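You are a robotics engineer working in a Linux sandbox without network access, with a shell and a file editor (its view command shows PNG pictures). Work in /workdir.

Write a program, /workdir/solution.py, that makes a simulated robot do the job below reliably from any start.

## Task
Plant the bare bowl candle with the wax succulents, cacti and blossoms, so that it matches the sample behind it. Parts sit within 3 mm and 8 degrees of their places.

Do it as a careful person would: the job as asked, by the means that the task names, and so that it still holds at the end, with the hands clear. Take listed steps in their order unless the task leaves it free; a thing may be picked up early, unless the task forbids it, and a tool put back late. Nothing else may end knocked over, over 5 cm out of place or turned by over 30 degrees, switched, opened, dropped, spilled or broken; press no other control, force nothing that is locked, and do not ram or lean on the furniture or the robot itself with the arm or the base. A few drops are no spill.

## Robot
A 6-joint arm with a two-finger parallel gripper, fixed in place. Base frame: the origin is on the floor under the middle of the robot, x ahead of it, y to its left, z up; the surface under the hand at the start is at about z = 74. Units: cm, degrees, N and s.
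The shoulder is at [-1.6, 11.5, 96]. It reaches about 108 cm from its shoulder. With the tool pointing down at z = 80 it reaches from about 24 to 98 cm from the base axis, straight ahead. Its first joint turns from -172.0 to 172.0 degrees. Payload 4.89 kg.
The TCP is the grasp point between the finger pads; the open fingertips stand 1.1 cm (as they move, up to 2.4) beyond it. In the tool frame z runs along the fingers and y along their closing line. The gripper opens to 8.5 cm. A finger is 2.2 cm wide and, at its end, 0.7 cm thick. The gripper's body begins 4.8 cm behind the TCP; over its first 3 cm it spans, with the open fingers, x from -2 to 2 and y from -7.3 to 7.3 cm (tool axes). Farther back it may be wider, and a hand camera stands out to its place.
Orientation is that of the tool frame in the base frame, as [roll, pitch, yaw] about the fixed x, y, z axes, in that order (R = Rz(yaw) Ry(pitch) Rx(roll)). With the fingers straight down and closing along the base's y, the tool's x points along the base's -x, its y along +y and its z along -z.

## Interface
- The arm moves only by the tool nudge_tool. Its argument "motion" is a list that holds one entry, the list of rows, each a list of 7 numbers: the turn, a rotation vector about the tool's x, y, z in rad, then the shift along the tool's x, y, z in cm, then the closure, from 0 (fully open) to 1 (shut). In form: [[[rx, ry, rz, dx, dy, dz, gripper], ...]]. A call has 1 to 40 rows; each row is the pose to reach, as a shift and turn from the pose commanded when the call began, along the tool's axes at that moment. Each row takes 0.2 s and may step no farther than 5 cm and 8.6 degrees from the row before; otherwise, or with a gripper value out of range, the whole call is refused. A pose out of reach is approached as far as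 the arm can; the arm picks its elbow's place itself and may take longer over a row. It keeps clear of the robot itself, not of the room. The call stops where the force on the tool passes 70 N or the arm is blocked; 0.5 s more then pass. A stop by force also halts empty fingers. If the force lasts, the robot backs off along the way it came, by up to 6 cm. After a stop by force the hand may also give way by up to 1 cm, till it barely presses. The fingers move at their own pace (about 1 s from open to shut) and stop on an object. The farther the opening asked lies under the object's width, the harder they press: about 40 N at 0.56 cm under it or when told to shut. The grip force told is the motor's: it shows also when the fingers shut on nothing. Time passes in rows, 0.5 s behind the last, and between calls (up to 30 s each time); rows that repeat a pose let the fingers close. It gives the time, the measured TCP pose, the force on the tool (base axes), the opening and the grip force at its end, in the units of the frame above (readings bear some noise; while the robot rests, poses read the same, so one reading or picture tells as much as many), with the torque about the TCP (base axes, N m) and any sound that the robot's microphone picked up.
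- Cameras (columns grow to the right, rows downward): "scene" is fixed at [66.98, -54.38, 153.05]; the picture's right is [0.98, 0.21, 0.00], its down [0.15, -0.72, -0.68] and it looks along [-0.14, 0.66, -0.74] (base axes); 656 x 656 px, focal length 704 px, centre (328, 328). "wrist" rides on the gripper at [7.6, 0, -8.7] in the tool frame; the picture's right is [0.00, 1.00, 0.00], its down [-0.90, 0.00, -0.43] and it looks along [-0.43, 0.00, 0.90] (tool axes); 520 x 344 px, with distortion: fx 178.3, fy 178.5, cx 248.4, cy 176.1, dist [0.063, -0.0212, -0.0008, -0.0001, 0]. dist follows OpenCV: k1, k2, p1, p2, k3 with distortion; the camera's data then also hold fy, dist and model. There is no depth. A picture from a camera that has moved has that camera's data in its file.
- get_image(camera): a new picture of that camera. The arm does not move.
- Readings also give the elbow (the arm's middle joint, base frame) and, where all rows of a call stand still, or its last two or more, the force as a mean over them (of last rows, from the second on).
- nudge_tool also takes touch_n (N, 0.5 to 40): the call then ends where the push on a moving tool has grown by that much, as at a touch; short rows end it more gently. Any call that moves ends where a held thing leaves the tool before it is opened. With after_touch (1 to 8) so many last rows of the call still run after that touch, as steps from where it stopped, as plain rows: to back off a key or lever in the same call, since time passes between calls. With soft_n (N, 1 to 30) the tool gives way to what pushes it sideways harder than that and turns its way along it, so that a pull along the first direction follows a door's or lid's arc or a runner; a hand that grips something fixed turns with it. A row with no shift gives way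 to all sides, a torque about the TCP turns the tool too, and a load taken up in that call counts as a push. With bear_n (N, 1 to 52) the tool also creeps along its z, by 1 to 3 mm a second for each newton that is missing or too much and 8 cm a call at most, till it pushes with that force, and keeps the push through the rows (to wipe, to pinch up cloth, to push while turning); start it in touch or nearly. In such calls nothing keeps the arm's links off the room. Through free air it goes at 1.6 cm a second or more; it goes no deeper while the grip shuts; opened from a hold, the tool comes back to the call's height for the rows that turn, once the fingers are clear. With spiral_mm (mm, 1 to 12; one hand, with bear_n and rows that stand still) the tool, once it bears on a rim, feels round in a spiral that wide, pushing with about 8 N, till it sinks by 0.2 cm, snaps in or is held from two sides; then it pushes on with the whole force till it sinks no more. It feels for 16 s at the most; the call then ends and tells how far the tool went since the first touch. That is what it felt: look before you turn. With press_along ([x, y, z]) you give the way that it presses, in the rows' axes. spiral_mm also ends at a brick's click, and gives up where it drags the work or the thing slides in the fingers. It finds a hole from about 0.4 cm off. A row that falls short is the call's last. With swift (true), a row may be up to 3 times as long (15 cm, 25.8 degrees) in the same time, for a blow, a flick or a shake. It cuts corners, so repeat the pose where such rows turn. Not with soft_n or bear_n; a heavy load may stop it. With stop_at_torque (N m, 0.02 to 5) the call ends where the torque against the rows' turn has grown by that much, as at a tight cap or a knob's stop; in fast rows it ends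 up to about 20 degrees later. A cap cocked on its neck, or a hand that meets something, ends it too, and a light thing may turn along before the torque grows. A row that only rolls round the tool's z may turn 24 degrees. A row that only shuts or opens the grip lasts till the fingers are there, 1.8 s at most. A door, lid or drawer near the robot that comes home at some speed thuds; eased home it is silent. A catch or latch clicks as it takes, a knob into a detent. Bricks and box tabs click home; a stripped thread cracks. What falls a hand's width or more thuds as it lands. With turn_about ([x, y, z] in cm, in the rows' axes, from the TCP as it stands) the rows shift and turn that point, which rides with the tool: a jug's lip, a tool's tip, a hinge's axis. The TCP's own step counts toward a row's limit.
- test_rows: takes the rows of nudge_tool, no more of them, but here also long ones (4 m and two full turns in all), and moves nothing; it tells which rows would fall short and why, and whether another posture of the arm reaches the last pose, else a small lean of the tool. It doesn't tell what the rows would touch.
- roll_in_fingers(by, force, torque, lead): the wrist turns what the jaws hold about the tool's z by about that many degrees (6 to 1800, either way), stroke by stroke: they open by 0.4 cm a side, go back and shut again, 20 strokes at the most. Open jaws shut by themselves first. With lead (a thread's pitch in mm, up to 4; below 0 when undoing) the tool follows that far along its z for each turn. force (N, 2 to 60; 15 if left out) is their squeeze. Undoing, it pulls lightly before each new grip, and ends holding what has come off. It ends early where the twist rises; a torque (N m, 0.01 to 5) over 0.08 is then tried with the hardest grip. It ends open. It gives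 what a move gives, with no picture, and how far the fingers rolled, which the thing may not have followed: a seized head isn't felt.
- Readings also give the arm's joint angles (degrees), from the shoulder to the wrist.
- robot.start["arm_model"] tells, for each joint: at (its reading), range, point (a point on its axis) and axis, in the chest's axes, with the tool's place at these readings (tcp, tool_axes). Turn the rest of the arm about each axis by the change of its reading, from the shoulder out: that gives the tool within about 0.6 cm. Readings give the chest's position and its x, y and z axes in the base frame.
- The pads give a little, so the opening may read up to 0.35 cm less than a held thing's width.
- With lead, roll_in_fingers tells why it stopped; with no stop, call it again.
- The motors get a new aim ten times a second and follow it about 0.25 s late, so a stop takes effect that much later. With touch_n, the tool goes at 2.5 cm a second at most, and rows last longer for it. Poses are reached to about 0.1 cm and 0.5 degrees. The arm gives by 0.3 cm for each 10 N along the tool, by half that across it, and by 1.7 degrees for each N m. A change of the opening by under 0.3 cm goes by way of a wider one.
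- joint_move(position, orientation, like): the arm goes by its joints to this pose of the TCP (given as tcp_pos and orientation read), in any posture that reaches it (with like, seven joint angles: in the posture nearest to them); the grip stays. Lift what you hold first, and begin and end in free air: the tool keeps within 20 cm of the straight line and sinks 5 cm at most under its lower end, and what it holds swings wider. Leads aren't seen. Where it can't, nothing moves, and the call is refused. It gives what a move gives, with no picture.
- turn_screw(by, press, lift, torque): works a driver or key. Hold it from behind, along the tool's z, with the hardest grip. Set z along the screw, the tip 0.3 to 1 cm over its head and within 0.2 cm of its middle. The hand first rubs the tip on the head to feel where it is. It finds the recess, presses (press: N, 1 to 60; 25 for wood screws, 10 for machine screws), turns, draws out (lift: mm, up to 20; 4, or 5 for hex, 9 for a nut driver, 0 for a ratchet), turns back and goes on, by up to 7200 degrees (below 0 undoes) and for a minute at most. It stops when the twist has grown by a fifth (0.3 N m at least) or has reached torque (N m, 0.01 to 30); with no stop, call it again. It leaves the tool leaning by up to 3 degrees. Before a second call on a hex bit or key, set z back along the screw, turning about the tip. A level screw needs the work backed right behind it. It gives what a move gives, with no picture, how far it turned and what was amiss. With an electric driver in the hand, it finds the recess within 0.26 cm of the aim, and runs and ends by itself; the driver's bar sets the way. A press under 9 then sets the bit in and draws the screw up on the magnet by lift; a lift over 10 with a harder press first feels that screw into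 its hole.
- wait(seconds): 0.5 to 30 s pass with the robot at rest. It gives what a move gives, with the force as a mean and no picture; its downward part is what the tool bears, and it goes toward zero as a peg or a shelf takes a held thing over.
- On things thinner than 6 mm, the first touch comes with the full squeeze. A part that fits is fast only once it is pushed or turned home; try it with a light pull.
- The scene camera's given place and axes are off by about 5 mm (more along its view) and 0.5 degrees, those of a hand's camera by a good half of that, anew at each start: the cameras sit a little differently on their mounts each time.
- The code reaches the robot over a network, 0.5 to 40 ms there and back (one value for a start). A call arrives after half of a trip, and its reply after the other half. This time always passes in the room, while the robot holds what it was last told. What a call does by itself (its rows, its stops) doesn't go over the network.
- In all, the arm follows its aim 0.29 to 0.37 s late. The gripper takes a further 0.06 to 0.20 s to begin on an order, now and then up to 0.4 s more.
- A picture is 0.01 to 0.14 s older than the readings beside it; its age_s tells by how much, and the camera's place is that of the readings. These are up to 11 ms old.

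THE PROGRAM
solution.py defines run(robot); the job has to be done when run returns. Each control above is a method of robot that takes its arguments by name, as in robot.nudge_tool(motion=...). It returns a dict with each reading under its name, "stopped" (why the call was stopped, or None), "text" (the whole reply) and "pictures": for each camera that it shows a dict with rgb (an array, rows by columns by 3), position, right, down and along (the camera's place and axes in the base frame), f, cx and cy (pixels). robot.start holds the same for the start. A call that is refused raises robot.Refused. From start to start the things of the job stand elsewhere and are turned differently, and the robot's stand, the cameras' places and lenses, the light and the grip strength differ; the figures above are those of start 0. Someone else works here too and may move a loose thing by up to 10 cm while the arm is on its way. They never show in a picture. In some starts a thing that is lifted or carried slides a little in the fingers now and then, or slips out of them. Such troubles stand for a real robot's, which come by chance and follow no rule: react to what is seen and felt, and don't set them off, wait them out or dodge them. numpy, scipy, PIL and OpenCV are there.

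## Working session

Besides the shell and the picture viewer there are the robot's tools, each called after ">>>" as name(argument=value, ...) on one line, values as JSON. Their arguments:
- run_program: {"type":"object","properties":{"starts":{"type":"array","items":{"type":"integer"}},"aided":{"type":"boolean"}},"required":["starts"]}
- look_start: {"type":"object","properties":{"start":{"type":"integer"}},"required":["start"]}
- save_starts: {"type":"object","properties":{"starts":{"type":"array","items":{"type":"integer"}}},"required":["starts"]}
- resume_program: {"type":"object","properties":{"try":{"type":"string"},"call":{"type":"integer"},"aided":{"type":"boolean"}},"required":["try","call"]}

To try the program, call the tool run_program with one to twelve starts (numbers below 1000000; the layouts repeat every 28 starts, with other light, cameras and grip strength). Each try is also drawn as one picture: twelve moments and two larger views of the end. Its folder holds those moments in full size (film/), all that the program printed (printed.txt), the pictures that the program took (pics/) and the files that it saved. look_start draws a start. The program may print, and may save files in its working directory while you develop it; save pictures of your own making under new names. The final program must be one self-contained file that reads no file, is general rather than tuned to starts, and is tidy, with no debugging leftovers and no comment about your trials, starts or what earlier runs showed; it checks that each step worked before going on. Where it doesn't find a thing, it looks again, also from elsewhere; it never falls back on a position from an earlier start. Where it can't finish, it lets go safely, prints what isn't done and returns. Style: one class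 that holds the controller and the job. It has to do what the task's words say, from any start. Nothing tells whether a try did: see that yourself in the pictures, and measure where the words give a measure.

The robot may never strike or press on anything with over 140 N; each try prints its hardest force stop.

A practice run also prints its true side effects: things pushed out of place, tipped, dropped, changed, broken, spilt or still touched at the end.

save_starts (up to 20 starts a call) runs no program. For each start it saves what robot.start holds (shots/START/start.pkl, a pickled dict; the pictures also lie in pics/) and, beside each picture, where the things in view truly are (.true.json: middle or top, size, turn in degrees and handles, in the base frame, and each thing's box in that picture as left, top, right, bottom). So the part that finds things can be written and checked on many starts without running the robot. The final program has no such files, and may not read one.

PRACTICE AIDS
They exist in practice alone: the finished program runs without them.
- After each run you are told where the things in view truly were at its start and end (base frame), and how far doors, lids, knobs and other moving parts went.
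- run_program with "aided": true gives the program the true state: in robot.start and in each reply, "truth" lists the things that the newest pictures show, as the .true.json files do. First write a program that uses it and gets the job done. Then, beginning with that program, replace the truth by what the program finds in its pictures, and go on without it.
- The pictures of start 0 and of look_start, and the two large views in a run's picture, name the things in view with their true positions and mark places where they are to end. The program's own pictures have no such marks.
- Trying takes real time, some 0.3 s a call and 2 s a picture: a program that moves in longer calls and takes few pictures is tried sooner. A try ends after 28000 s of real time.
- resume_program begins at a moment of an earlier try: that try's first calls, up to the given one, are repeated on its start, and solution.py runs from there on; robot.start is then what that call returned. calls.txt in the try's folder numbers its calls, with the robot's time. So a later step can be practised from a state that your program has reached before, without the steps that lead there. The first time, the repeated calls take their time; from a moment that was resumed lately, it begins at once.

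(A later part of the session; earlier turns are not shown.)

```bash
cd /workdir && cat src/10_head.py src/20_parts.py src/30_arm.py
```

```text
"""Plant the bare bowl candle so that it matches the sample behind it.

The hand camera is calibrated on the holes of the bowl.  Parts are found by colour and their
poses fitted to their outlines.  Parts that do not stand upright are turned over in steps and
stood in a holder.  Then succulents, cacti and blossoms are planted and checked in turn.
Lengths are in cm, angles in degrees.
"""
from types import SimpleNamespace as Record

import cv2
import numpy as np
from scipy.optimize import least_squares, linear_sum_assignment
from scipy.spatial.transform import Rotation

UP = np.array([0.0, 0.0, 1.0])

# The arm's links and the hand camera (tool axes).
UPPER_ARM, FOREARM, SIDE_OFFSET, WRIST_OFFSET, TOOL_LENGTH = 42.5, 39.2, 13.4, 10.0, 24.2
FULL_OPENING = 8.5
CAMERA_PLACE = np.array([7.6, 0.0, -8.7])
CAMERA_AXIS = np.array([-0.43, 0.0, 0.903])

# The kit, from the middle of the wax: x toward the sample, y to the left, z up.
RING_RADIUS, WAX_RADIUS, BOWL_RADIUS, BOWL_TOP = 6.6, 9.4, 10.0, 0.5
BOARD_X, BOARD_Y, BOARD_TOP, TABLE_TOP = (-13.5, 12.5), (-34.0, 34.0), -4.3, -5.2
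TABLE_X, TABLE_Y = (-44.0, 38.0), (-62.0, 62.0)
HOLDERS = [(-7.5, -17), (0.5, -17), (8.5, -17), (0.5, -26),
           (-7.5, 17), (0.5, 17), (-7.5, 26), (0.5, 26), (8.5, 26)]
HOLDER_RADIUS, HOLDER_TOP = 1.2, -2.7
POSTS = [(-7.5, -26), (8.5, 17)]
POST_RADIUS, POST_TOP = 0.65, -2.9
SAMPLE_WAX, PLINTH_HALF, PLINTH_TOP = 3.1, 10.2, -1.2


# Colours of the wax: lowest and highest hue, least saturation.
COLOURS = {"red": (-12, 6, 0.42), "orange": (18, 35, 0.55), "yellow": (39, 64, 0.42),
           "green": (92, 150, 0.33), "teal": (160, 192, 0.37), "blue": (198, 230, 0.35),
           "purple": (248, 295, 0.26), "pink": (-48, -12, 0.27)}
CLAY, DARK = len(COLOURS), len(COLOURS) + 1
WAX_COLOUR = np.array([1.0, 0.96, 0.86])

# The kinds of part.  Heights count along the axis from the base, where the stem begins.
# profile: (radius, height) of the body; top: where its wick begins; waists: where it can be gripped;
# depths: how far the fingertips may pass a waist; rests: for tilts at which it can be laid down,
# how many moves it still takes from there.
STEM, STEM_RADIUS, WICK = 1.2, 0.25, 1.75
SUCCULENT = Record(name="succulent", width=3.56, top=2.3, stem=STEM, wick=0.0,
                   profile=np.array([(1.1, 0.0), (1.8, 0.58), (1.8, 1.33), (0.76, 2.3)]),
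                   waists=(0.95,), depths=(0.33, 0.6, 0.9), rests={49: 2.0, 60: 2.05, 73: 2.3, 137: 3.3})
BALL = Record(name="ball cactus", width=3.67, top=3.0, stem=STEM, wick=WICK,
              profile=np.array([(1.4, 0.0), (1.85, 0.9), (1.85, 1.55), (1.45, 2.55), (0.7, 3.0)]),
              waists=(1.3,), depths=(0.5, 0.8, 1.1), rests={90: 2.0, 112: 3.0})
COLUMN = Record(name="column cactus", width=2.93, top=6.2, stem=STEM, wick=WICK,
                profile=np.array([(1.3, 0.0), (1.5, 0.8), (1.5, 5.2), (0.7, 6.2)]),
                waists=(3.8, 2.9, 4.8, 2.0, 1.1), depths=(0.4, 0.8), rests={90: 2.0})
BLOSSOM = Record(name="blossom", width=2.56, top=0.9, stem=0.0, wick=0.0,
                 profile=np.array([(0.6, 0.0), (1.3, 0.15), (1.3, 0.4), (0.5, 0.9)]),
                 waists=(0.3,), depths=(0.15, 0.4), rests={0: 1.0, 40: 1.2, 75: 1.6})

# The parts: colour, kind, and how far the coloured outline reaches from the base, every 15 degrees
# from down to up.  The white blossom is followed by its yellow hub.
BALL_OUTLINE = [-0.05, 0.15, 0.48, 0.86, 1.1, 1.43, 1.77, 2.11, 2.41, 2.7, 2.97, 3.06, 3.08]
PARTS = [
    ("red", SUCCULENT, [-0.1, 0.1, 0.33, 0.58, 0.95, 1.5, 1.94, 2.25, 2.38, 2.34, 2.41, 2.42, 2.42]),
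    ("yellow", SUCCULENT, [0.05, 0.29, 0.52, 0.89, 1.37, 1.65, 1.88, 2.04, 1.97, 1.97, 2.06, 2.1, 2.15]),
    ("green", SUCCULENT, [0.0, 0.26, 0.46, 0.61, 1.0, 1.53, 1.89, 2.1, 2.22, 2.21, 2.19, 2.26, 2.3]),
    ("teal", SUCCULENT, [-0.05, 0.2, 0.46, 0.68, 1.08, 1.45, 1.78, 1.95, 1.96, 1.98, 2.14, 2.22, 2.22]),
    ("blue", SUCCULENT, [-0.05, 0.18, 0.39, 0.65, 1.07, 1.58, 1.95, 2.17, 2.27, 2.31, 2.29, 2.27, 2.27]),
    ("purple", SUCCULENT, [0.05, 0.27, 0.48, 0.78, 1.24, 1.65, 1.96, 2.17, 2.19, 2.14, 2.15, 2.2, 2.22]),
    ("orange", BALL, BALL_OUTLINE),
    ("pink", BALL, BALL_OUTLINE),
    ("green", COLUMN, [-0.15, 0.1, 0.41, 0.71, 0.89, 1.14, 1.46, 2.68, 3.85, 4.89, 5.7, 6.14, 6.22]),
    ("pink", BLOSSOM, [0.0, 0.3, 0.6, 0.85, 1.08, 1.22, 1.33, 1.38, 1.34, 1.21, 1.04, 0.9, 0.85]),
    ("white", BLOSSOM, [-0.5, -0.38, -0.22, -0.04, 0.13, 0.29, 0.48, 0.63, 0.76, 0.83, 0.87, 0.86, 0.8])]
CONES = np.array([np.cos(np.radians(np.arange(-90, 91, 15))), np.sin(np.radians(np.arange(-90, 91, 15)))])

# Handling: room beside a part for each open finger, how far under its width the grip is asked,
# the height from which a part or its place is approached, and the leans that the hand can take.
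FINGER_ROOM, SQUEEZE, HOVER = 0.35, 0.42, 5.0
LEANS = np.array([-62, -54, -45, -36, -27, -18, -9, 0, 9, 18, 27, 36, 45])


class Halt(Exception):
    """A step could not be done; the text says why."""


class Planter:
    """Controller and job."""

    def __init__(self, robot):
        self.robot = robot
        self.base = np.array(robot.start["arm_model"]["point"][0]) + robot.start["chest position"]
        self.read(robot.start)
        self.aim, self.aim_turn = self.tcp.copy(), self.turn.copy()
        self.opening = FULL_OPENING
        self.camera_fix, self.gains = np.zeros(6), np.ones(3)
        self.origin, self.axes = None, np.eye(3)
        self.bowl_shift = np.zeros(3)
        self.sample = None
        self.held = None
        self.parts = [Record(name=f"{colour} {kind.name}", kind=kind, outline=outline,
                             colour="yellow" if colour == "white" else colour,
                             reach=0.55 + 1.2 * np.hypot(outline[6], 0.4 * kind.top),
                             base=None, axis=UP, hole=None, carrier=None, done=False, doubted=False, moves=0)
                      for colour, kind, outline in PARTS]

    # ------------------------------------------------------------------ geometry

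    @staticmethod
    def unit(v):
        return v / np.maximum(np.linalg.norm(v, axis=-1, keepdims=True), 1e-9)

    @staticmethod
    def wrap(angle):
        return (angle + 180.0) % 360.0 - 180.0

    @staticmethod
    def bearing(v):
        return float(np.degrees(np.arctan2(v[1], v[0])))

    @staticmethod
    def direction(heading, tilt=90.0):
        """Unit vector that is tilted from the vertical toward a heading."""
        h, t = np.broadcast_arrays(np.radians(heading), np.radians(tilt))
        return np.stack([np.cos(h) * np.sin(t), np.sin(h) * np.sin(t), np.cos(t)], -1)

    @staticmethod
    def tilt_of(axis):
        return float(np.degrees(np.arccos(np.clip(axis[2], -1, 1))))

    def frame(self, heading, lean):
        """Tool axes: the camera's side faces the heading and the hand leans toward it."""
        heading, lean = np.broadcast_arrays(heading, lean)
        return np.stack([self.direction(heading, lean + 90.0), self.direction(heading - 90.0),
                         -self.direction(heading, lean)], -1)

    def attitude(self, turn):
        """Heading and lean of tool axes."""
        return self.bearing(turn[:, 1]) + 90.0, float(np.degrees(np.arctan2(-turn[2, 0], -turn[2, 2])))

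    def to_world(self, kit_point):
        return self.origin + np.asarray(kit_point, float) @ self.axes.T

    def to_kit(self, point):
        return (np.asarray(point, float) - self.origin) @ self.axes

    def homeward(self, point):
        """The heading that puts the last joint in the middle of its range."""
        d = np.asarray(point)[:2] - self.base[:2]
        return self.bearing(-d) - np.degrees(np.arcsin(SIDE_OFFSET / max(np.hypot(*d), 15.0)))

    # ------------------------------------------------------------------ arm

    def posture(self, tcp, turn, spare=0.6):
        """For poses of the tool: if they are in reach, the last joint's angle, the wrist's links."""
        wrist = tcp - TOOL_LENGTH * turn[..., 2]
        d = wrist - self.base
        reach = np.hypot(d[..., 0], d[..., 1])
        swing = np.arctan2(d[..., 1], d[..., 0]) - np.arcsin(SIDE_OFFSET / np.maximum(reach, SIDE_OFFSET))
        side = self.direction(np.degrees(swing) + 90.0)
        crossing = np.cross(turn[..., 2], side)
        link = self.unit(crossing)
        middle = wrist - WRIST_OFFSET * link
        inner = middle - SIDE_OFFSET * side
        span = np.linalg.norm(inner - self.base, axis=-1)
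        roll = np.degrees(np.arctan2((link * turn[..., 1]).sum(-1), -(link * turn[..., 0]).sum(-1)))
        fine = (reach > 28.0) & (np.linalg.norm(crossing, axis=-1) > 0.4) & (np.abs(roll) < 168.0) \
            & (span > 24.0) & (span < UPPER_ARM + FOREARM - spare)
        return Record(fine=fine, roll=roll, links=np.stack([wrist, middle, inner], -2))

    def within_reach(self, tcp, turn):
        """The nearest point on the line to the base that the tool reaches with these axes."""
        shifts = np.outer(np.arange(0, 40, 0.5), [1, -1]).reshape(-1, 1)
        points = tcp + shifts * self.direction(self.bearing(self.base - tcp))
        return points[self.posture(points, turn, spare=1.0).fine.argmax()]

    def read(self, reply):
        self.reply = reply
        self.tcp = np.array(reply["tcp_pos"], float)
        self.turn = Rotation.from_euler("xyz", reply["orientation"], degrees=True).as_matrix()
        self.width = reply["grip_width"]
        self.force = np.array(reply.get("mean force", reply["contact_force"]), float)

    def leg(self, start, goal, step):
        """Poses along a straight line; the hand turns the way that the last joint allows."""
        (p0, turn0), (p1, turn1) = start, goal
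        (h0, l0), (h1, l1) = self.attitude(turn0), self.attitude(turn1)
        home0, home1 = self.homeward(p0), self.homeward(p1)
        rough = self.wrap(home1 - home0) - (self.posture(p1, turn1).roll - self.posture(p0, turn0).roll)
        swing = rough + self.wrap(h1 - h0 - rough)
        count = int(np.ceil(max(np.linalg.norm(p1 - p0) / step, np.hypot(swing, l1 - l0) / 7.9, 1)))
        return [(p0 + s * (p1 - p0), self.frame(h0 + s * swing, l0 + s * (l1 - l0)))
                for s in np.arange(1, count + 1) / count]

    def follow(self, poses, **options):
        """Run through the poses; False if the arm was stopped or fell short."""
        closure = float(np.clip(1 - self.opening / FULL_OPENING, 0, 1))
        for first in range(0, len(poses), 40):
            batch = poses[first:first + 40]
            rows = [[*map(float, Rotation.from_matrix(self.aim_turn.T @ turn).as_rotvec()),
                     *map(float, self.aim_turn.T @ (p - self.aim)), closure] for p, turn in batch]
            self.read(self.robot.nudge_tool(motion=[rows], **options))
            self.aim, self.aim_turn = batch[-1]
            twist = Rotation.from_matrix(self.aim_turn.T @ self.turn).magnitude()
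            if self.reply["stopped"] or "bear_n" in options or twist > 0.04 \
                    or np.linalg.norm(self.tcp - self.aim) > 0.9:
                self.aim, self.aim_turn = self.tcp.copy(), self.turn.copy()
                return False
        return True

    def move(self, tcp, turn=None, step=4.7, rest=0, **options):
        goal = (np.asarray(tcp, float), self.aim_turn if turn is None else turn)
        poses = self.leg((self.aim, self.aim_turn), goal, step)
        return self.follow(poses + poses[-1:] * rest, **options)

    def set_opening(self, opening, rest=0):
        self.opening = min(opening, FULL_OPENING)
        self.follow([(self.aim, self.aim_turn)] * (1 + rest))
```

```bash
cd /workdir && cat src/70_plan.py src/80_job.py
```

```text
    # ------------------------------------------------------------------ planning

    @staticmethod
    def worth(gap):
        """What a gap round the hand is worth: the first millimetres count most."""
        return 12 * np.minimum(gap, 0.15) + 2.5 * np.minimum(gap, 0.5) + 0.3 * np.minimum(gap, 1.5) - 3.5

    def seat(self, part):
        """Where the base of a part belongs."""
        if part.carrier:
            return np.r_[part.carrier.base[:2], self.origin[2] + part.carrier.kind.top]
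        return self.holes()[part.hole]

    def holds(self, part):
        """Ways to grip a part, best first: one for each lean, depth and slant of the part in the hand."""
        kind, standing = part.kind, part.axis[2] == 1
        grid = np.meshgrid(self.bearing(part.axis) + np.arange(0, 360, 15), LEANS[np.abs(LEANS) < (30 if standing else 90)],
                           kind.waists[:1 if standing else None], kind.depths, (0.0, -0.45, 0.45))
        grid = np.reshape(grid, (5, -1))
        skew = np.degrees(np.arcsin(np.clip(np.abs(self.direction(grid[0] - 90) @ part.axis), 0, 1)))
        keep = skew <= (90 if kind is BALL else 18 if kind is COLUMN else 36)
        heading, lean, height, depth, shift, skew = np.vstack([grid, skew])[:, keep]
        turns = self.frame(heading, lean)
        waists = np.c_[shift, 0 * shift, self.fingertip(kind.width) - depth]
        tcps = part.base + np.outer(height, part.axis) - np.einsum("nij,nj->ni", turns, waists)
        gaps = self.clearance(tcps, turns, self.hand(kind.width + 2 * FINGER_ROOM), part, (0, 1.2, 2.6, HOVER))
        slant = np.degrees(np.arctan2(self.direction(heading) @ part.axis, part.axis[2]))
        scores = self.worth(gaps) - 0.9 * np.abs(shift) - 0.07 * np.minimum(skew, 36) - (lean / 55) ** 2 \
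            - 0.3 * np.abs(height - kind.waists[0]) - 0.06 * standing * np.abs(lean) \
            - (1.2 if standing else 3.0) * (kind.depths[-1] - depth) - (self.posture(tcps, turns).roll / 300) ** 2
        best = {}
        for i in np.argsort(-scores):
            if gaps[i] > -0.3:
                best.setdefault((lean[i], depth[i], round(slant[i] / 20), skew[i] < 8), Record(
                    tcp=tcps[i], turn=turns[i], lean=lean[i], height=height[i], waist=waists[i],
                    slant=slant[i], skew=skew[i], gap=gaps[i], score=scores[i]))
        return list(best.values())

    def goals(self, part, hold):
        """What a hold is good for: kind of place, slant at release, and moves left after it."""
        kind, tilt = part.kind, self.tilt_of(part.axis)
        if part.axis[2] == 1:
            return [("seat", 0, 0), ("holder" if kind.stem else "table", 0, 2)]
        goals = [("holder", 0, 1)] if kind.stem and hold.skew < 8 else []
        for rest, left in kind.rests.items():
            goals += [("table", sign * rest, left + 0.5 * (rest > tilt - 15)) for sign in (1, -1)]
        return goals + [("table", hold.slant, 4.5)]

    def places(self, part, hold, place, slant):
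        """Where the gripped waist of a part could be put, and what each place is worth."""
        kind = part.kind
        if place == "seat":
            waists = self.seat(part)[None] + hold.height * UP
        elif place == "holder":
            waists = self.to_world([(x, y, HOLDER_TOP + hold.height) for x, y in HOLDERS])
        else:
            down = abs(np.sin(np.radians(slant))), -np.cos(np.radians(slant))
            height = TABLE_TOP + ((self.shape(kind) - [0, hold.height]) @ down).max()
            waists = self.to_world([(x, y, height) for x in (-20, -26) for y in range(-30, 31, 10)])
        room = np.full(len(waists), 6.0)
        if not (place == "seat" and part.carrier):
            for solid in self.part_solids(part):
                for height in (0.8, kind.top - 0.8):
                    room = np.minimum(room, self.distance(solid, waists + (height - hold.height) * UP) - kind.width / 2)
        worths = 0.4 * np.minimum(room, 3 if place == "holder" else 6) - 0.01 * np.linalg.norm(waists - part.base, axis=1) \
            - 0.05 * np.maximum(np.linalg.norm(waists - self.base, axis=1) - 75, 0)
        free = room > (-0.2 if place == "seat" else 0.3)
        return waists[free], (worths - worths.max())[free]

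    def plan(self, part):
        """The best next move for a part: a hold and a place to let go of it; None if there is none."""
        options = []
        for hold in self.holds(part):
            for place, slant, left in self.goals(part, hold):
                lean = self.wrap(hold.lean - hold.slant + slant)
                if LEANS[0] <= lean <= LEANS[-1]:
                    options.append((hold.score - 3.5 * left - (lean / 55) ** 2, hold, place, slant, lean))
        best = None
        hand = self.hand(part.kind.width + 2 * FINGER_ROOM)
        swings = {"seat": np.arange(0, 360, 11.25), "holder": np.arange(0, 360, 30), "table": [90, -90, 65, -65]}
        for promise, hold, place, slant, lean in sorted(options, key=lambda option: -option[0])[:80]:
            if best and best.score > promise - 0.8:
                break
            waists, worths = self.places(part, hold, place, slant)
            if not len(waists):
                continue
            headings = np.tile(self.bearing(self.axes[:, 0]) + np.array(swings[place]), len(waists))
            waists, worths = np.repeat(waists, len(swings[place]), 0), np.repeat(worths, len(swings[place]))
            turns = self.frame(headings, lean)
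            tcps = waists - turns @ hold.waist
            gaps = self.clearance(tcps, turns, hand, part, (0, 1.5, 3, HOVER + 1.5))
            scores = promise + worths + self.worth(gaps) - (self.posture(tcps, turns).roll / 300) ** 2
            if place == "table":
                regrips = self.frame(headings + 180 * (slant > 0), -54)
                scores -= 4 * (self.clearance(waists + UP - regrips @ hold.waist, regrips, hand, part) < 0.5)
            i = scores.argmax()
            if gaps[i] > -0.3 and (best is None or scores[i] > best.score):
                best = Record(hold=hold, place=place, waist=waists[i], turn=turns[i],
                              gap=min(hold.gap, gaps[i]), score=scores[i])
        return best

    # ------------------------------------------------------------------ looking round

    def look_from(self, camera, heading, lean=0.0):
        """A picture from a place of the hand camera, or from as near to it as is safe."""
        self.opening = FULL_OPENING
        turn = self.frame(heading, lean)
        tcps = np.array([self.within_reach(camera + lift * UP - turn @ CAMERA_PLACE, turn) for lift in range(16)])
        gaps = self.clearance(tcps, np.tile(turn, (len(tcps), 1, 1)), self.hand(FULL_OPENING))
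        self.travel(tcps[np.minimum(gaps, 2.0).argmax()], turn)
        return self.look()

    def study_sample(self):
        heading, views = self.bearing(-self.axes[:, 0]), []
        for spots in ([(13, -10, 27), (13, 12, 27)], [(17, 0, 29), (8, -20, 28)], [(8, 22, 28), (2, 0, 30)]):
            views += [self.look_from(self.to_world(spot), heading, 10) for spot in spots]
            if self.read_sample(views):
                return views
        raise Halt("the sample could not be read")

    def search(self, parts, views=()):
        """Look over the table, first round the board and then farther out, till the parts are found."""
        views, heading = list(views), self.bearing(-self.axes[:, 0])
        rounds = ([(3, 12), (3, 32), (-15, 32), (-15, 12), (-15, -12), (-15, -32), (3, -32), (3, -12)],
                  [(12, -24), (8, -44), (-10, -44), (-30, -40), (-30, -20), (-12, 0), (-30, 20), (-30, 40), (-10, 44),
                   (8, 44), (12, 24)])
        for part in parts:
            part.base = None
        for spots in rounds:
            views += [self.look_from(self.to_world([*spot, 22]), heading) for spot in spots]
            for part in sorted(parts, key=lambda part: -part.reach):
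                if part.base is None:
                    self.locate(part, views, self.sightings(part, views))
            if all(part.base is not None for part in parts):
                return

    def observe(self, point, wanted):
        """Look closely at a place from three sides or more and update the parts there; the names of those seen."""
        heading = self.bearing(self.base - point)
        out, side = -self.direction(heading), self.direction(heading + 90)
        if (self.aim - point) @ side < 0:
            side = -side
        views, seen = [], set()
        for offsets in ([(2, 11), (-11, 0), (2, -11)], [(-7, -9), (4, 0), (-7, 9)]):
            views += [self.look_from(point + a * out + b * side + 17.5 * UP, heading) for a, b in offsets]
            for part in sorted(self.parts, key=lambda part: -part.reach):
                points = [p for p in self.sightings(part, views) if np.linalg.norm(p - point) < 13]
                if part.base is not None and np.linalg.norm(self.middle_of(part) - point) < 11:
                    points = [self.middle_of(part)] + [p for p in points if np.linalg.norm(p - self.middle_of(part)) > 2.5]
                if (any(part is other for other in wanted) or not part.done) and self.locate(part, views, points):
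                    seen.add(part.name)
            if all(part.name in seen for part in wanted):
                break
        return seen

    def misfit(self, part, view):
        """How badly a picture fits the pose that a part is thought to have."""
        normals = self.outline(view, part.colour, self.middle_of(part), part.reach)
        if len(normals) < 5:
            return 9.0
        slopes = np.degrees(np.arcsin(np.clip(normals @ part.axis, -1, 1)))
        misses = normals @ (part.base - view.place) + np.interp(slopes, np.arange(-90, 91, 15), part.outline)
        return np.log1p((misses / 0.15) ** 2).mean()

    def hole_near(self, view, point):
        """The mouth of the hole that a picture shows near a point, or None."""
        spots = self.dark_spots(view)
        if len(spots):
            mouths = self.on_level(view, spots, point[2] - 0.05) + 0.05 * UP
            nearest = mouths[np.linalg.norm(mouths - point, axis=1).argmin()]
            if np.linalg.norm(nearest - point) < 0.6:
                return nearest
        return None

    # ------------------------------------------------------------------ handling

    def gripping(self):
        return self.width > self.opening + 0.12

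    def lower(self, tcp, touch=4.0, step=0.16):
        """Sink gently to a point or a touch; how far above the point the tool ended."""
        self.move(tcp, step=step, rest=1, touch_n=touch)
        return self.tcp[2] - tcp[2]

    def withdraw(self, height=HOVER):
        self.move(self.aim + min(height, 2.0) * UP, step=0.6)
        if height > 2.0:
            self.move(self.within_reach(self.aim + (height - 2.0) * UP, self.aim_turn), step=1.5, rest=1)

    def let_go(self):
        self.set_opening(max(self.width, self.opening) + 2 * FINGER_ROOM, rest=2)
        self.held = None
        self.withdraw(HOVER + 1.5)

    def pick(self, part, hold):
        """Grip and lift a part; False if it was not there."""
        kind = part.kind
        self.opening = kind.width + 2 * FINGER_ROOM
        if not self.travel(hold.tcp + HOVER * UP, hold.turn):
            return False
        if self.misfit(part, self.look()) > 1.3 and not part.doubted:
            part.doubted = True
            return False
        part.doubted = False
        if self.lower(hold.tcp + 1.0 * UP, 6.0, 0.45) < 0.4 and self.lower(hold.tcp, 5.0, 0.25) < 0.35:
            self.set_opening(kind.width - SQUEEZE, rest=3)
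            if self.gripping():
                waist = (part.base + hold.height * part.axis - self.tcp) @ self.turn * [1, 0, 1]
                axis = self.unit(part.axis @ self.turn * [1, 0, 1])
                self.held = Record(part=part, base=waist - hold.height * axis, axis=axis)
                self.withdraw()
                if self.gripping():
                    return True
        self.let_go()
        return False

    def insert(self, tcp):
        """Put the held part's stem into the hole under it, feeling round if it meets the rim."""
        self.lower(tcp + (STEM + 0.5) * UP, 5.0, 0.45)
        for touch in (4.0, 8.0):
            if self.lower(tcp - 0.1 * UP, touch) < 0.45 or not self.gripping():
                break
        else:
            self.follow([(self.aim, self.aim_turn)] * 3, bear_n=9, spiral_mm=5,
                        press_along=list(map(float, -UP @ self.aim_turn)))
        return self.tcp[2] < tcp[2] + 0.5

    def thread(self, tcp):
        """Slip the held blossom over the wick under it, trying again close by if it meets the tip."""
        above = tcp + (WICK + 0.3) * UP
        self.lower(above + 0.3 * UP, 5.0, 0.45)
        offsets = np.vstack([np.zeros(3), 0.2 * self.direction(np.arange(0, 360, 60)),
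                             0.4 * self.direction(np.arange(15, 360, 30))])
        for offset in offsets:
            self.move(above + offset, step=0.4, rest=1)
            if self.lower(tcp + offset - 0.1 * UP, 3.0, 0.14) < 0.6 or not self.gripping():
                break
        return self.tcp[2] < tcp[2] + 0.6

    def put(self, part, plan):
        """Carry the held part to its place and let go; False if it was lost or did not go in."""
        axis = plan.turn @ self.held.axis if plan.place == "table" else UP
        base = plan.waist - plan.hold.height * axis
        tcp = base - plan.turn @ self.held.base
        placed = self.travel(tcp + (HOVER + 1.5) * UP, plan.turn) and self.gripping()
        if placed and plan.place == "table":
            self.lower(tcp + 0.8 * UP, 5.0, 0.45)
            self.lower(tcp - 0.6 * UP, 3.0, 0.1)
        elif placed and part.kind.stem:
            mouth = self.hole_near(self.look(), base)
            if mouth is not None:
                self.bowl_shift += (mouth - base) * (plan.place == "seat")
                tcp, base = tcp + mouth - base, mouth
            placed = self.insert(tcp)
        elif placed:
            placed = self.thread(tcp)
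        placed = placed and self.gripping()
        part.base, part.axis = base, axis
        self.let_go()
        return placed

    # ------------------------------------------------------------------ the job

    def in_place(self, part):
        """A part that stands upright at the right level over its hole or wick sits in it."""
        if part.base is None or part.axis[2] < 1 or not self.ready(part):
            return False
        offset = part.base - self.seat(part)
        return np.hypot(*offset[:2]) < 0.7 and abs(offset[2]) < 0.5

    @staticmethod
    def ready(part):
        return part.carrier is None or part.carrier.done

    def choose(self):
        """The first part in the order, unless it is hemmed in and a part beside it can go first."""
        waiting = [p for p in self.parts if not p.done and p.base is not None and p.moves < 12 and self.ready(p)]
        for part in waiting[:1]:
            beside = [p for p in waiting if np.linalg.norm(self.middle_of(p) - self.middle_of(part)) < 11
                      or part.hole is not None and np.linalg.norm(self.middle_of(p) - self.seat(part)) < 6]
            gaps = []
            for other in beside if len(beside) > 1 else []:
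                plan = self.plan(other)
                gaps.append(plan.gap - 0.02 * other.moves if plan else -9.0)
                if plan and plan.gap > 0.1:
                    return other
            return beside[int(np.argmax(gaps))] if gaps else part
        return None

    def advance(self, part):
        """Look at a part and bring it one move nearer to its place."""
        part.moves += 1
        if part.carrier and not self.inspect([part.carrier]):
            return
        if part.name not in self.observe(self.middle_of(part), [part]):
            self.search([part])
            return
        part.done = self.in_place(part)
        plan = None if part.done else self.plan(part)
        if plan and self.pick(part, plan.hold) and self.put(part, plan) and plan.place == "seat":
            part.done = self.misfit(part, self.look()) < 1.3

    def inspect(self, parts):
        """Check that planted parts sit in their places."""
        seen = self.observe(np.mean([self.middle_of(part) for part in parts], axis=0), parts)
        for part in parts:
            part.done = part.name in seen and self.in_place(part)
        return all(part.done for part in parts)

    def work(self):
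        views = self.calibrate(self.find_bowl())
        views += self.study_sample()
        self.search(self.parts, views)
        for _ in range(3):
            while part := self.choose():
                self.advance(part)
            covered = [part.carrier.name for part in self.parts if part.carrier and part.done]
            planted = [part for part in self.parts if part.done and part.name not in covered]
            if not planted or self.inspect(planted):
                return
```

```bash
cd /workdir && cat src/40_camera.py src/50_colour.py
```

```text
    # ------------------------------------------------------------------ cameras

    def make_view(self, picture, on_hand):
        view = Record(rgb=np.ascontiguousarray(picture["rgb"]), on_hand=on_hand,
                      told_place=np.array(picture["position"], float),
                      told_axes=np.column_stack([picture[k] for k in ("right", "down", "along")]),
                      focal=np.array([picture["f"], picture.get("fy", picture["f"])], float),
                      centre=np.array([picture["cx"], picture["cy"]], float),
                      dist=np.array(picture.get("dist", np.zeros(5)), float),
                      tcp=self.tcp.copy(), turn=self.turn.copy(), width=self.width, labels=None, paleness=None, blobs={})
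        return self.fix_view(view, self.camera_fix if on_hand else np.zeros(6))

    @staticmethod
    def fix_view(view, fix):
        view.place = view.told_place + view.told_axes @ fix[:3]
        view.axes = view.told_axes @ Rotation.from_rotvec(fix[3:]).as_matrix()
        return view

    def look(self, camera="wrist"):
        return self.make_view(self.robot.get_image(camera=camera)["pictures"][camera], camera == "wrist")

    @staticmethod
    def project(view, points):
        q = (np.asarray(points, float) - view.place) @ view.axes
        xy = np.clip(q[..., :2] / np.maximum(q[..., 2:], 0.5), -2.0, 2.0)
        x, y, r2 = xy[..., 0], xy[..., 1], (xy ** 2).sum(-1)
        k1, k2, p1, p2, k3 = view.dist
        r2 = np.minimum(r2, 3.2)
        gain = 1 + r2 * (k1 + r2 * (k2 + r2 * k3))
        return view.centre + view.focal * np.stack([x * gain + 2 * p1 * x * y + p2 * (r2 + 2 * x * x),
                                                    y * gain + 2 * p2 * x * y + p1 * (r2 + 2 * y * y)], -1)

    def rays(self, view, pixels):
        matrix = np.array([[view.focal[0], 0, view.centre[0]], [0, view.focal[1], view.centre[1]], [0, 0, 1]])
        xy = cv2.undistortPoints(np.asarray(pixels, float).reshape(-1, 1, 2), matrix, view.dist)[:, 0]
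        return self.unit(np.c_[xy, np.ones(len(xy))] @ view.axes.T)

    def on_level(self, view, pixels, z):
        rays = self.rays(view, pixels)
        return view.place + rays * ((z - view.place[2]) / np.minimum(rays[:, 2:], -0.05))

    @staticmethod
    def sample_image(image, pixels):
        """Values of an image at pixel positions; zero outside it."""
        flat = np.asarray(pixels, np.float32).reshape(-1, 2)
        padded = np.vstack([flat, np.zeros((-len(flat) % 256, 2), np.float32)]).reshape(-1, 256, 2)
        values = cv2.remap(image, padded, None, cv2.INTER_LINEAR).reshape((-1,) + image.shape[2:])
        return values[:len(flat)].reshape(np.shape(pixels)[:-1] + image.shape[2:])

    def aim_camera(self, target, heading, lean, distance):
        turn = self.frame(heading, lean)
        return target - turn @ (CAMERA_AXIS * distance + CAMERA_PLACE), turn

    # ------------------------------------------------------------------ the bowl

    @staticmethod
    def dark_spots(view):
        """Centres of small dark spots on a bright, even ground."""
        grey = cv2.GaussianBlur(view.rgb.astype(np.float32).mean(2), (0, 0), 0.6)
        ground = cv2.morphologyEx(grey, cv2.MORPH_CLOSE, cv2.getStructuringElement(cv2.MORPH_ELLIPSE, (15, 15)))
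        depth = np.clip(1 - grey / np.maximum(ground, 1.0) - 0.18, 0, None)
        count, labels, stats, _ = cv2.connectedComponentsWithStats((depth > 0).astype(np.uint8))
        spots = []
        for i in range(1, count):
            x, y, w, h, area = stats[i]
            if area < 3 or max(w, h) > 16 or max(w, h) > 2.4 * min(w, h) or min(x, y) < 3:
                continue
            around = grey[y - 3:y + h + 3, x - 3:x + w + 3]
            border = np.r_[around[0], around[-1], around[:, 0], around[:, -1]]
            weight = depth[y:y + h, x:x + w] * (labels[y:y + h, x:x + w] == i)
            if around.shape == (h + 6, w + 6) and border.min() > max(0.72 * border.max(), 60) and weight.max() > 0.08:
                spots.append([x + weight.sum(0) @ np.arange(w) / weight.sum(),
                              y + weight.sum(1) @ np.arange(h) / weight.sum()])
        return np.array(spots).reshape(-1, 2)

    def hole_pattern(self, middle, heading):
        """The eight holes of the ring, then the middle one."""
        return np.vstack([middle + RING_RADIUS * self.direction(heading + 22.5 + 45 * np.arange(8)), middle])

    def holes(self):
        """The holes of the bowl as it now stands."""
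        return self.hole_pattern(self.origin + self.bowl_shift, self.bearing(self.axes[:, 0]))

    def match_holes(self, view, z):
        """The bowl's middle and heading if the view shows its pattern of holes, else None."""
        spots = self.dark_spots(view)
        if len(spots) < 6:
            return None
        points = self.on_level(view, spots, z)
        best = None
        for middle in points:
            offsets = points - middle
            radii = np.linalg.norm(offsets, axis=1)
            for i in np.flatnonzero(np.abs(radii / RING_RADIUS - 1) < 0.2):
                heading = self.bearing(offsets[i]) - 22.5
                holes = self.hole_pattern(np.zeros(3), heading) * radii[i] / RING_RADIUS
                gaps = np.linalg.norm(holes[:, None] - offsets[None], axis=2).min(1)
                score = np.clip(1 - (gaps / 0.7) ** 2, 0, None).sum()
                if score > 5.2 and (best is None or score > best.score):
                    best = Record(score=score, middle=middle, heading=heading)
        return best

    def find_bowl(self):
        """Find the bowl roughly: in the fixed camera, else with the hand's from several places."""
        level = 79.0
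        found = self.match_holes(self.make_view(self.robot.start["pictures"]["scene"], False), level)
        for swing in (0, 35, -35, 70, -70):
            if found:
                break
            place = self.base + 52 * self.direction(swing) + 13 * UP
            self.move(place, self.frame(self.homeward(place), 0), rest=2)
            found = self.match_holes(self.look(), level) or self.match_holes(self.look("scene"), level)
        if not found:
            raise Halt("the bare bowl was not found")
        return found.middle

    def calibrate(self, middle):
        """Look at the holes from several sides; fit the bowl's place and the camera's mount."""
        home = self.homeward(middle)
        views, heading = [], None
        for swing, lean, distance in ((0, 0, 30), (-75, 0, 22), (-20, -22, 24), (70, 0, 22), (15, 24, 25)):
            tcp, turn = self.aim_camera(middle, home + swing, lean, distance)
            if not self.posture(tcp, turn).fine or not self.move(tcp, turn, rest=3):
                continue
            view = self.look()
            found = self.match_holes(view, middle[2])
            if found:
                heading = found.heading if heading is None else heading
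                middle = found.middle
                spots = self.dark_spots(view)
                holes = self.project(view, self.hole_pattern(middle, heading))
                gaps = np.linalg.norm(holes[:, None] - spots[None], axis=2)
                seen = np.flatnonzero(gaps.min(1) < 12)
                views.append((view, seen, spots[gaps.argmin(1)[seen]]))
        if len(views) < 3:
            raise Halt("the holes of the bowl were not seen from enough sides")

        def misses(x):
            holes = self.hole_pattern(x[:3], x[3])
            parts = [(self.project(self.fix_view(view, x[4:]), holes[seen]) - spots).ravel()
                     for view, seen, spots in views]
            return np.concatenate(parts + [0.1 * x[4:] / [0.3, 0.3, 0.3, 0.006, 0.006, 0.006]])

        fit = least_squares(misses, np.r_[middle, heading, np.zeros(6)], loss="soft_l1", f_scale=0.3)
        if np.median(np.abs(fit.fun)) > 0.5:
            raise Halt("the hand camera could not be calibrated")
        self.camera_fix = fit.x[4:]
        self.origin = fit.x[:3] - 0.05 * UP
        views = [self.fix_view(view, self.camera_fix) for view, _, _ in views]
        self.orient_board(views, fit.x[3])
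        self.balance_white(views)
        return views

    def orient_board(self, views, heading):
        """Of the headings that the holes allow, take the one that fits the board's long side."""
        along = np.r_[np.linspace(-32, -13, 14), np.linspace(13, 32, 14)]
        inside = np.array([(x, y, BOARD_TOP) for x in (-11.5, -4, 4, 10.5) for y in along])
        outside = np.array([(x, y, TABLE_TOP) for x in (-20, -16, 16) for y in along])
        best = None
        for candidate in heading + 45 * np.arange(8):
            if abs(self.wrap(candidate - self.bearing(self.origin - self.base))) > 90:
                continue
            self.axes = Rotation.from_euler("z", candidate, degrees=True).as_matrix()
            green = []
            for points in (inside, outside):
                rgb = np.vstack([self.sample_image(v.rgb, self.project(v, self.to_world(points))) for v in views])
                rgb = rgb[rgb.max(1) > 60].astype(float)
                green.append(np.mean(np.clip((2 * rgb[:, 1] - rgb[:, 0] - rgb[:, 2]) / rgb.sum(1), -0.1, 0.15)))
            if best is None or green[1] - green[0] > best[0]:
                best = green[1] - green[0], self.axes
        self.axes = best[1]

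    # ------------------------------------------------------------------ colours

    def balance_white(self, views):
        """Take the camera's colour cast from the bare wax."""
        ring = self.origin + 3.6 * self.direction(np.arange(0, 360, 10))
        rgb = np.vstack([self.sample_image(v.rgb, self.project(v, ring)) for v in views]).astype(float)
        rgb = rgb[(rgb.max(1) < 250) & (rgb.min(1) > 60)]
        if len(rgb) > 10:
            gains = WAX_COLOUR / np.median(rgb / rgb.mean(1, keepdims=True), axis=0)
            self.gains = np.clip(gains / gains.mean(), 0.88, 1.12)

    def labels(self, view):
        """For each pixel the number of its colour, CLAY, DARK or -1."""
        if view.labels is None:
            view.tint = (view.rgb * (self.gains if view.on_hand else 1.0) / 255).astype(np.float32)
            hue, saturation, value = cv2.split(cv2.cvtColor(cv2.GaussianBlur(view.tint, (0, 0), 0.6),
                                                            cv2.COLOR_RGB2HSV))
            view.labels = np.full(hue.shape, -1, np.int8)
            view.labels[(hue > 6) & (hue < 20) & (saturation > 0.36)] = CLAY
            view.labels[value < 0.2] = DARK
            for i, (low, high, least) in enumerate(COLOURS.values()):
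                mask = ((hue - low) % 360 < high - low) & (saturation > least) & (saturation * value > 0.055)
                core = cv2.erode(mask.astype(np.uint8), np.ones((3, 3), np.uint8))
                view.labels[mask & (cv2.dilate(core, np.ones((5, 5), np.uint8)) > 0)] = i
        return view.labels

    def blobs(self, view, colour):
        """The patches of a colour: their pixels, rays, mean ray and solid angle."""
        if colour not in view.blobs:
            mask = (self.labels(view) == list(COLOURS).index(colour)).astype(np.uint8)
            count, patches = cv2.connectedComponents(cv2.morphologyEx(mask, cv2.MORPH_CLOSE, np.ones((3, 3))))
            view.blobs[colour] = []
            for i in range(1, count):
                pixels = np.argwhere((patches == i) & (mask > 0))[:, ::-1]
                if 9 <= len(pixels) < 30000:
                    rays = self.rays(view, pixels)
                    weights = (rays @ view.axes[:, 2]) ** 3 / view.focal.prod()
                    view.blobs[colour].append(Record(pixels=pixels, rays=rays, ray=self.unit(weights @ rays),
                                                     extent=weights.sum()))
        return view.blobs[colour]

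    @staticmethod
    def off_ray(view, rays, point):
        """How far rays pass from a point."""
        return np.linalg.norm(np.cross(rays, point - view.place), axis=-1)

    def outline(self, view, colour, middle, reach):
        """Normals of planes through the camera that touch a part where nothing hides it."""
        if (middle - view.place) @ view.axes[:, 2] < 3:
            return np.zeros((0, 3))
        near = [b for b in self.blobs(view, colour) if self.off_ray(view, b.rays, middle).min() < 0.6 * reach]
        near = [b for b in near if b.extent > 0.12 * max(other.extent for other in near)]
        if not near:
            return np.zeros((0, 3))
        rays = np.vstack([b.rays for b in near])
        rays = rays[self.off_ray(view, rays, middle) < reach]
        ahead = self.unit(rays.mean(0))
        right = self.unit(np.cross(view.axes[:, 1], ahead))
        ways = self.direction(np.arange(0, 360, 15))[:, :2] @ np.array([right, np.cross(ahead, right)])
        slopes = rays @ ways.T / (rays @ ahead)[:, None]
        edges = rays[slopes.argmax(0)]
        distance = np.linalg.norm(middle - view.place)
        free = self.off_ray(view, edges, middle) < reach - 0.15
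        labels = self.labels(view)
        for steps in (2, 3.5):
            beyond = edges + ways * steps / view.focal[0]
            x, y = np.round(self.project(view, view.place + distance * beyond)).astype(int).T
            inside = (x >= 0) & (y >= 0) & (x < labels.shape[1]) & (y < labels.shape[0])
            label = labels[y * inside, x * inside]
            free &= inside & ((label < 0) | (label == list(COLOURS).index(colour)) | ((label == DARK) & (steps < 3)))
        return self.unit(ways - ahead * slopes.max(0)[:, None])[free]
```

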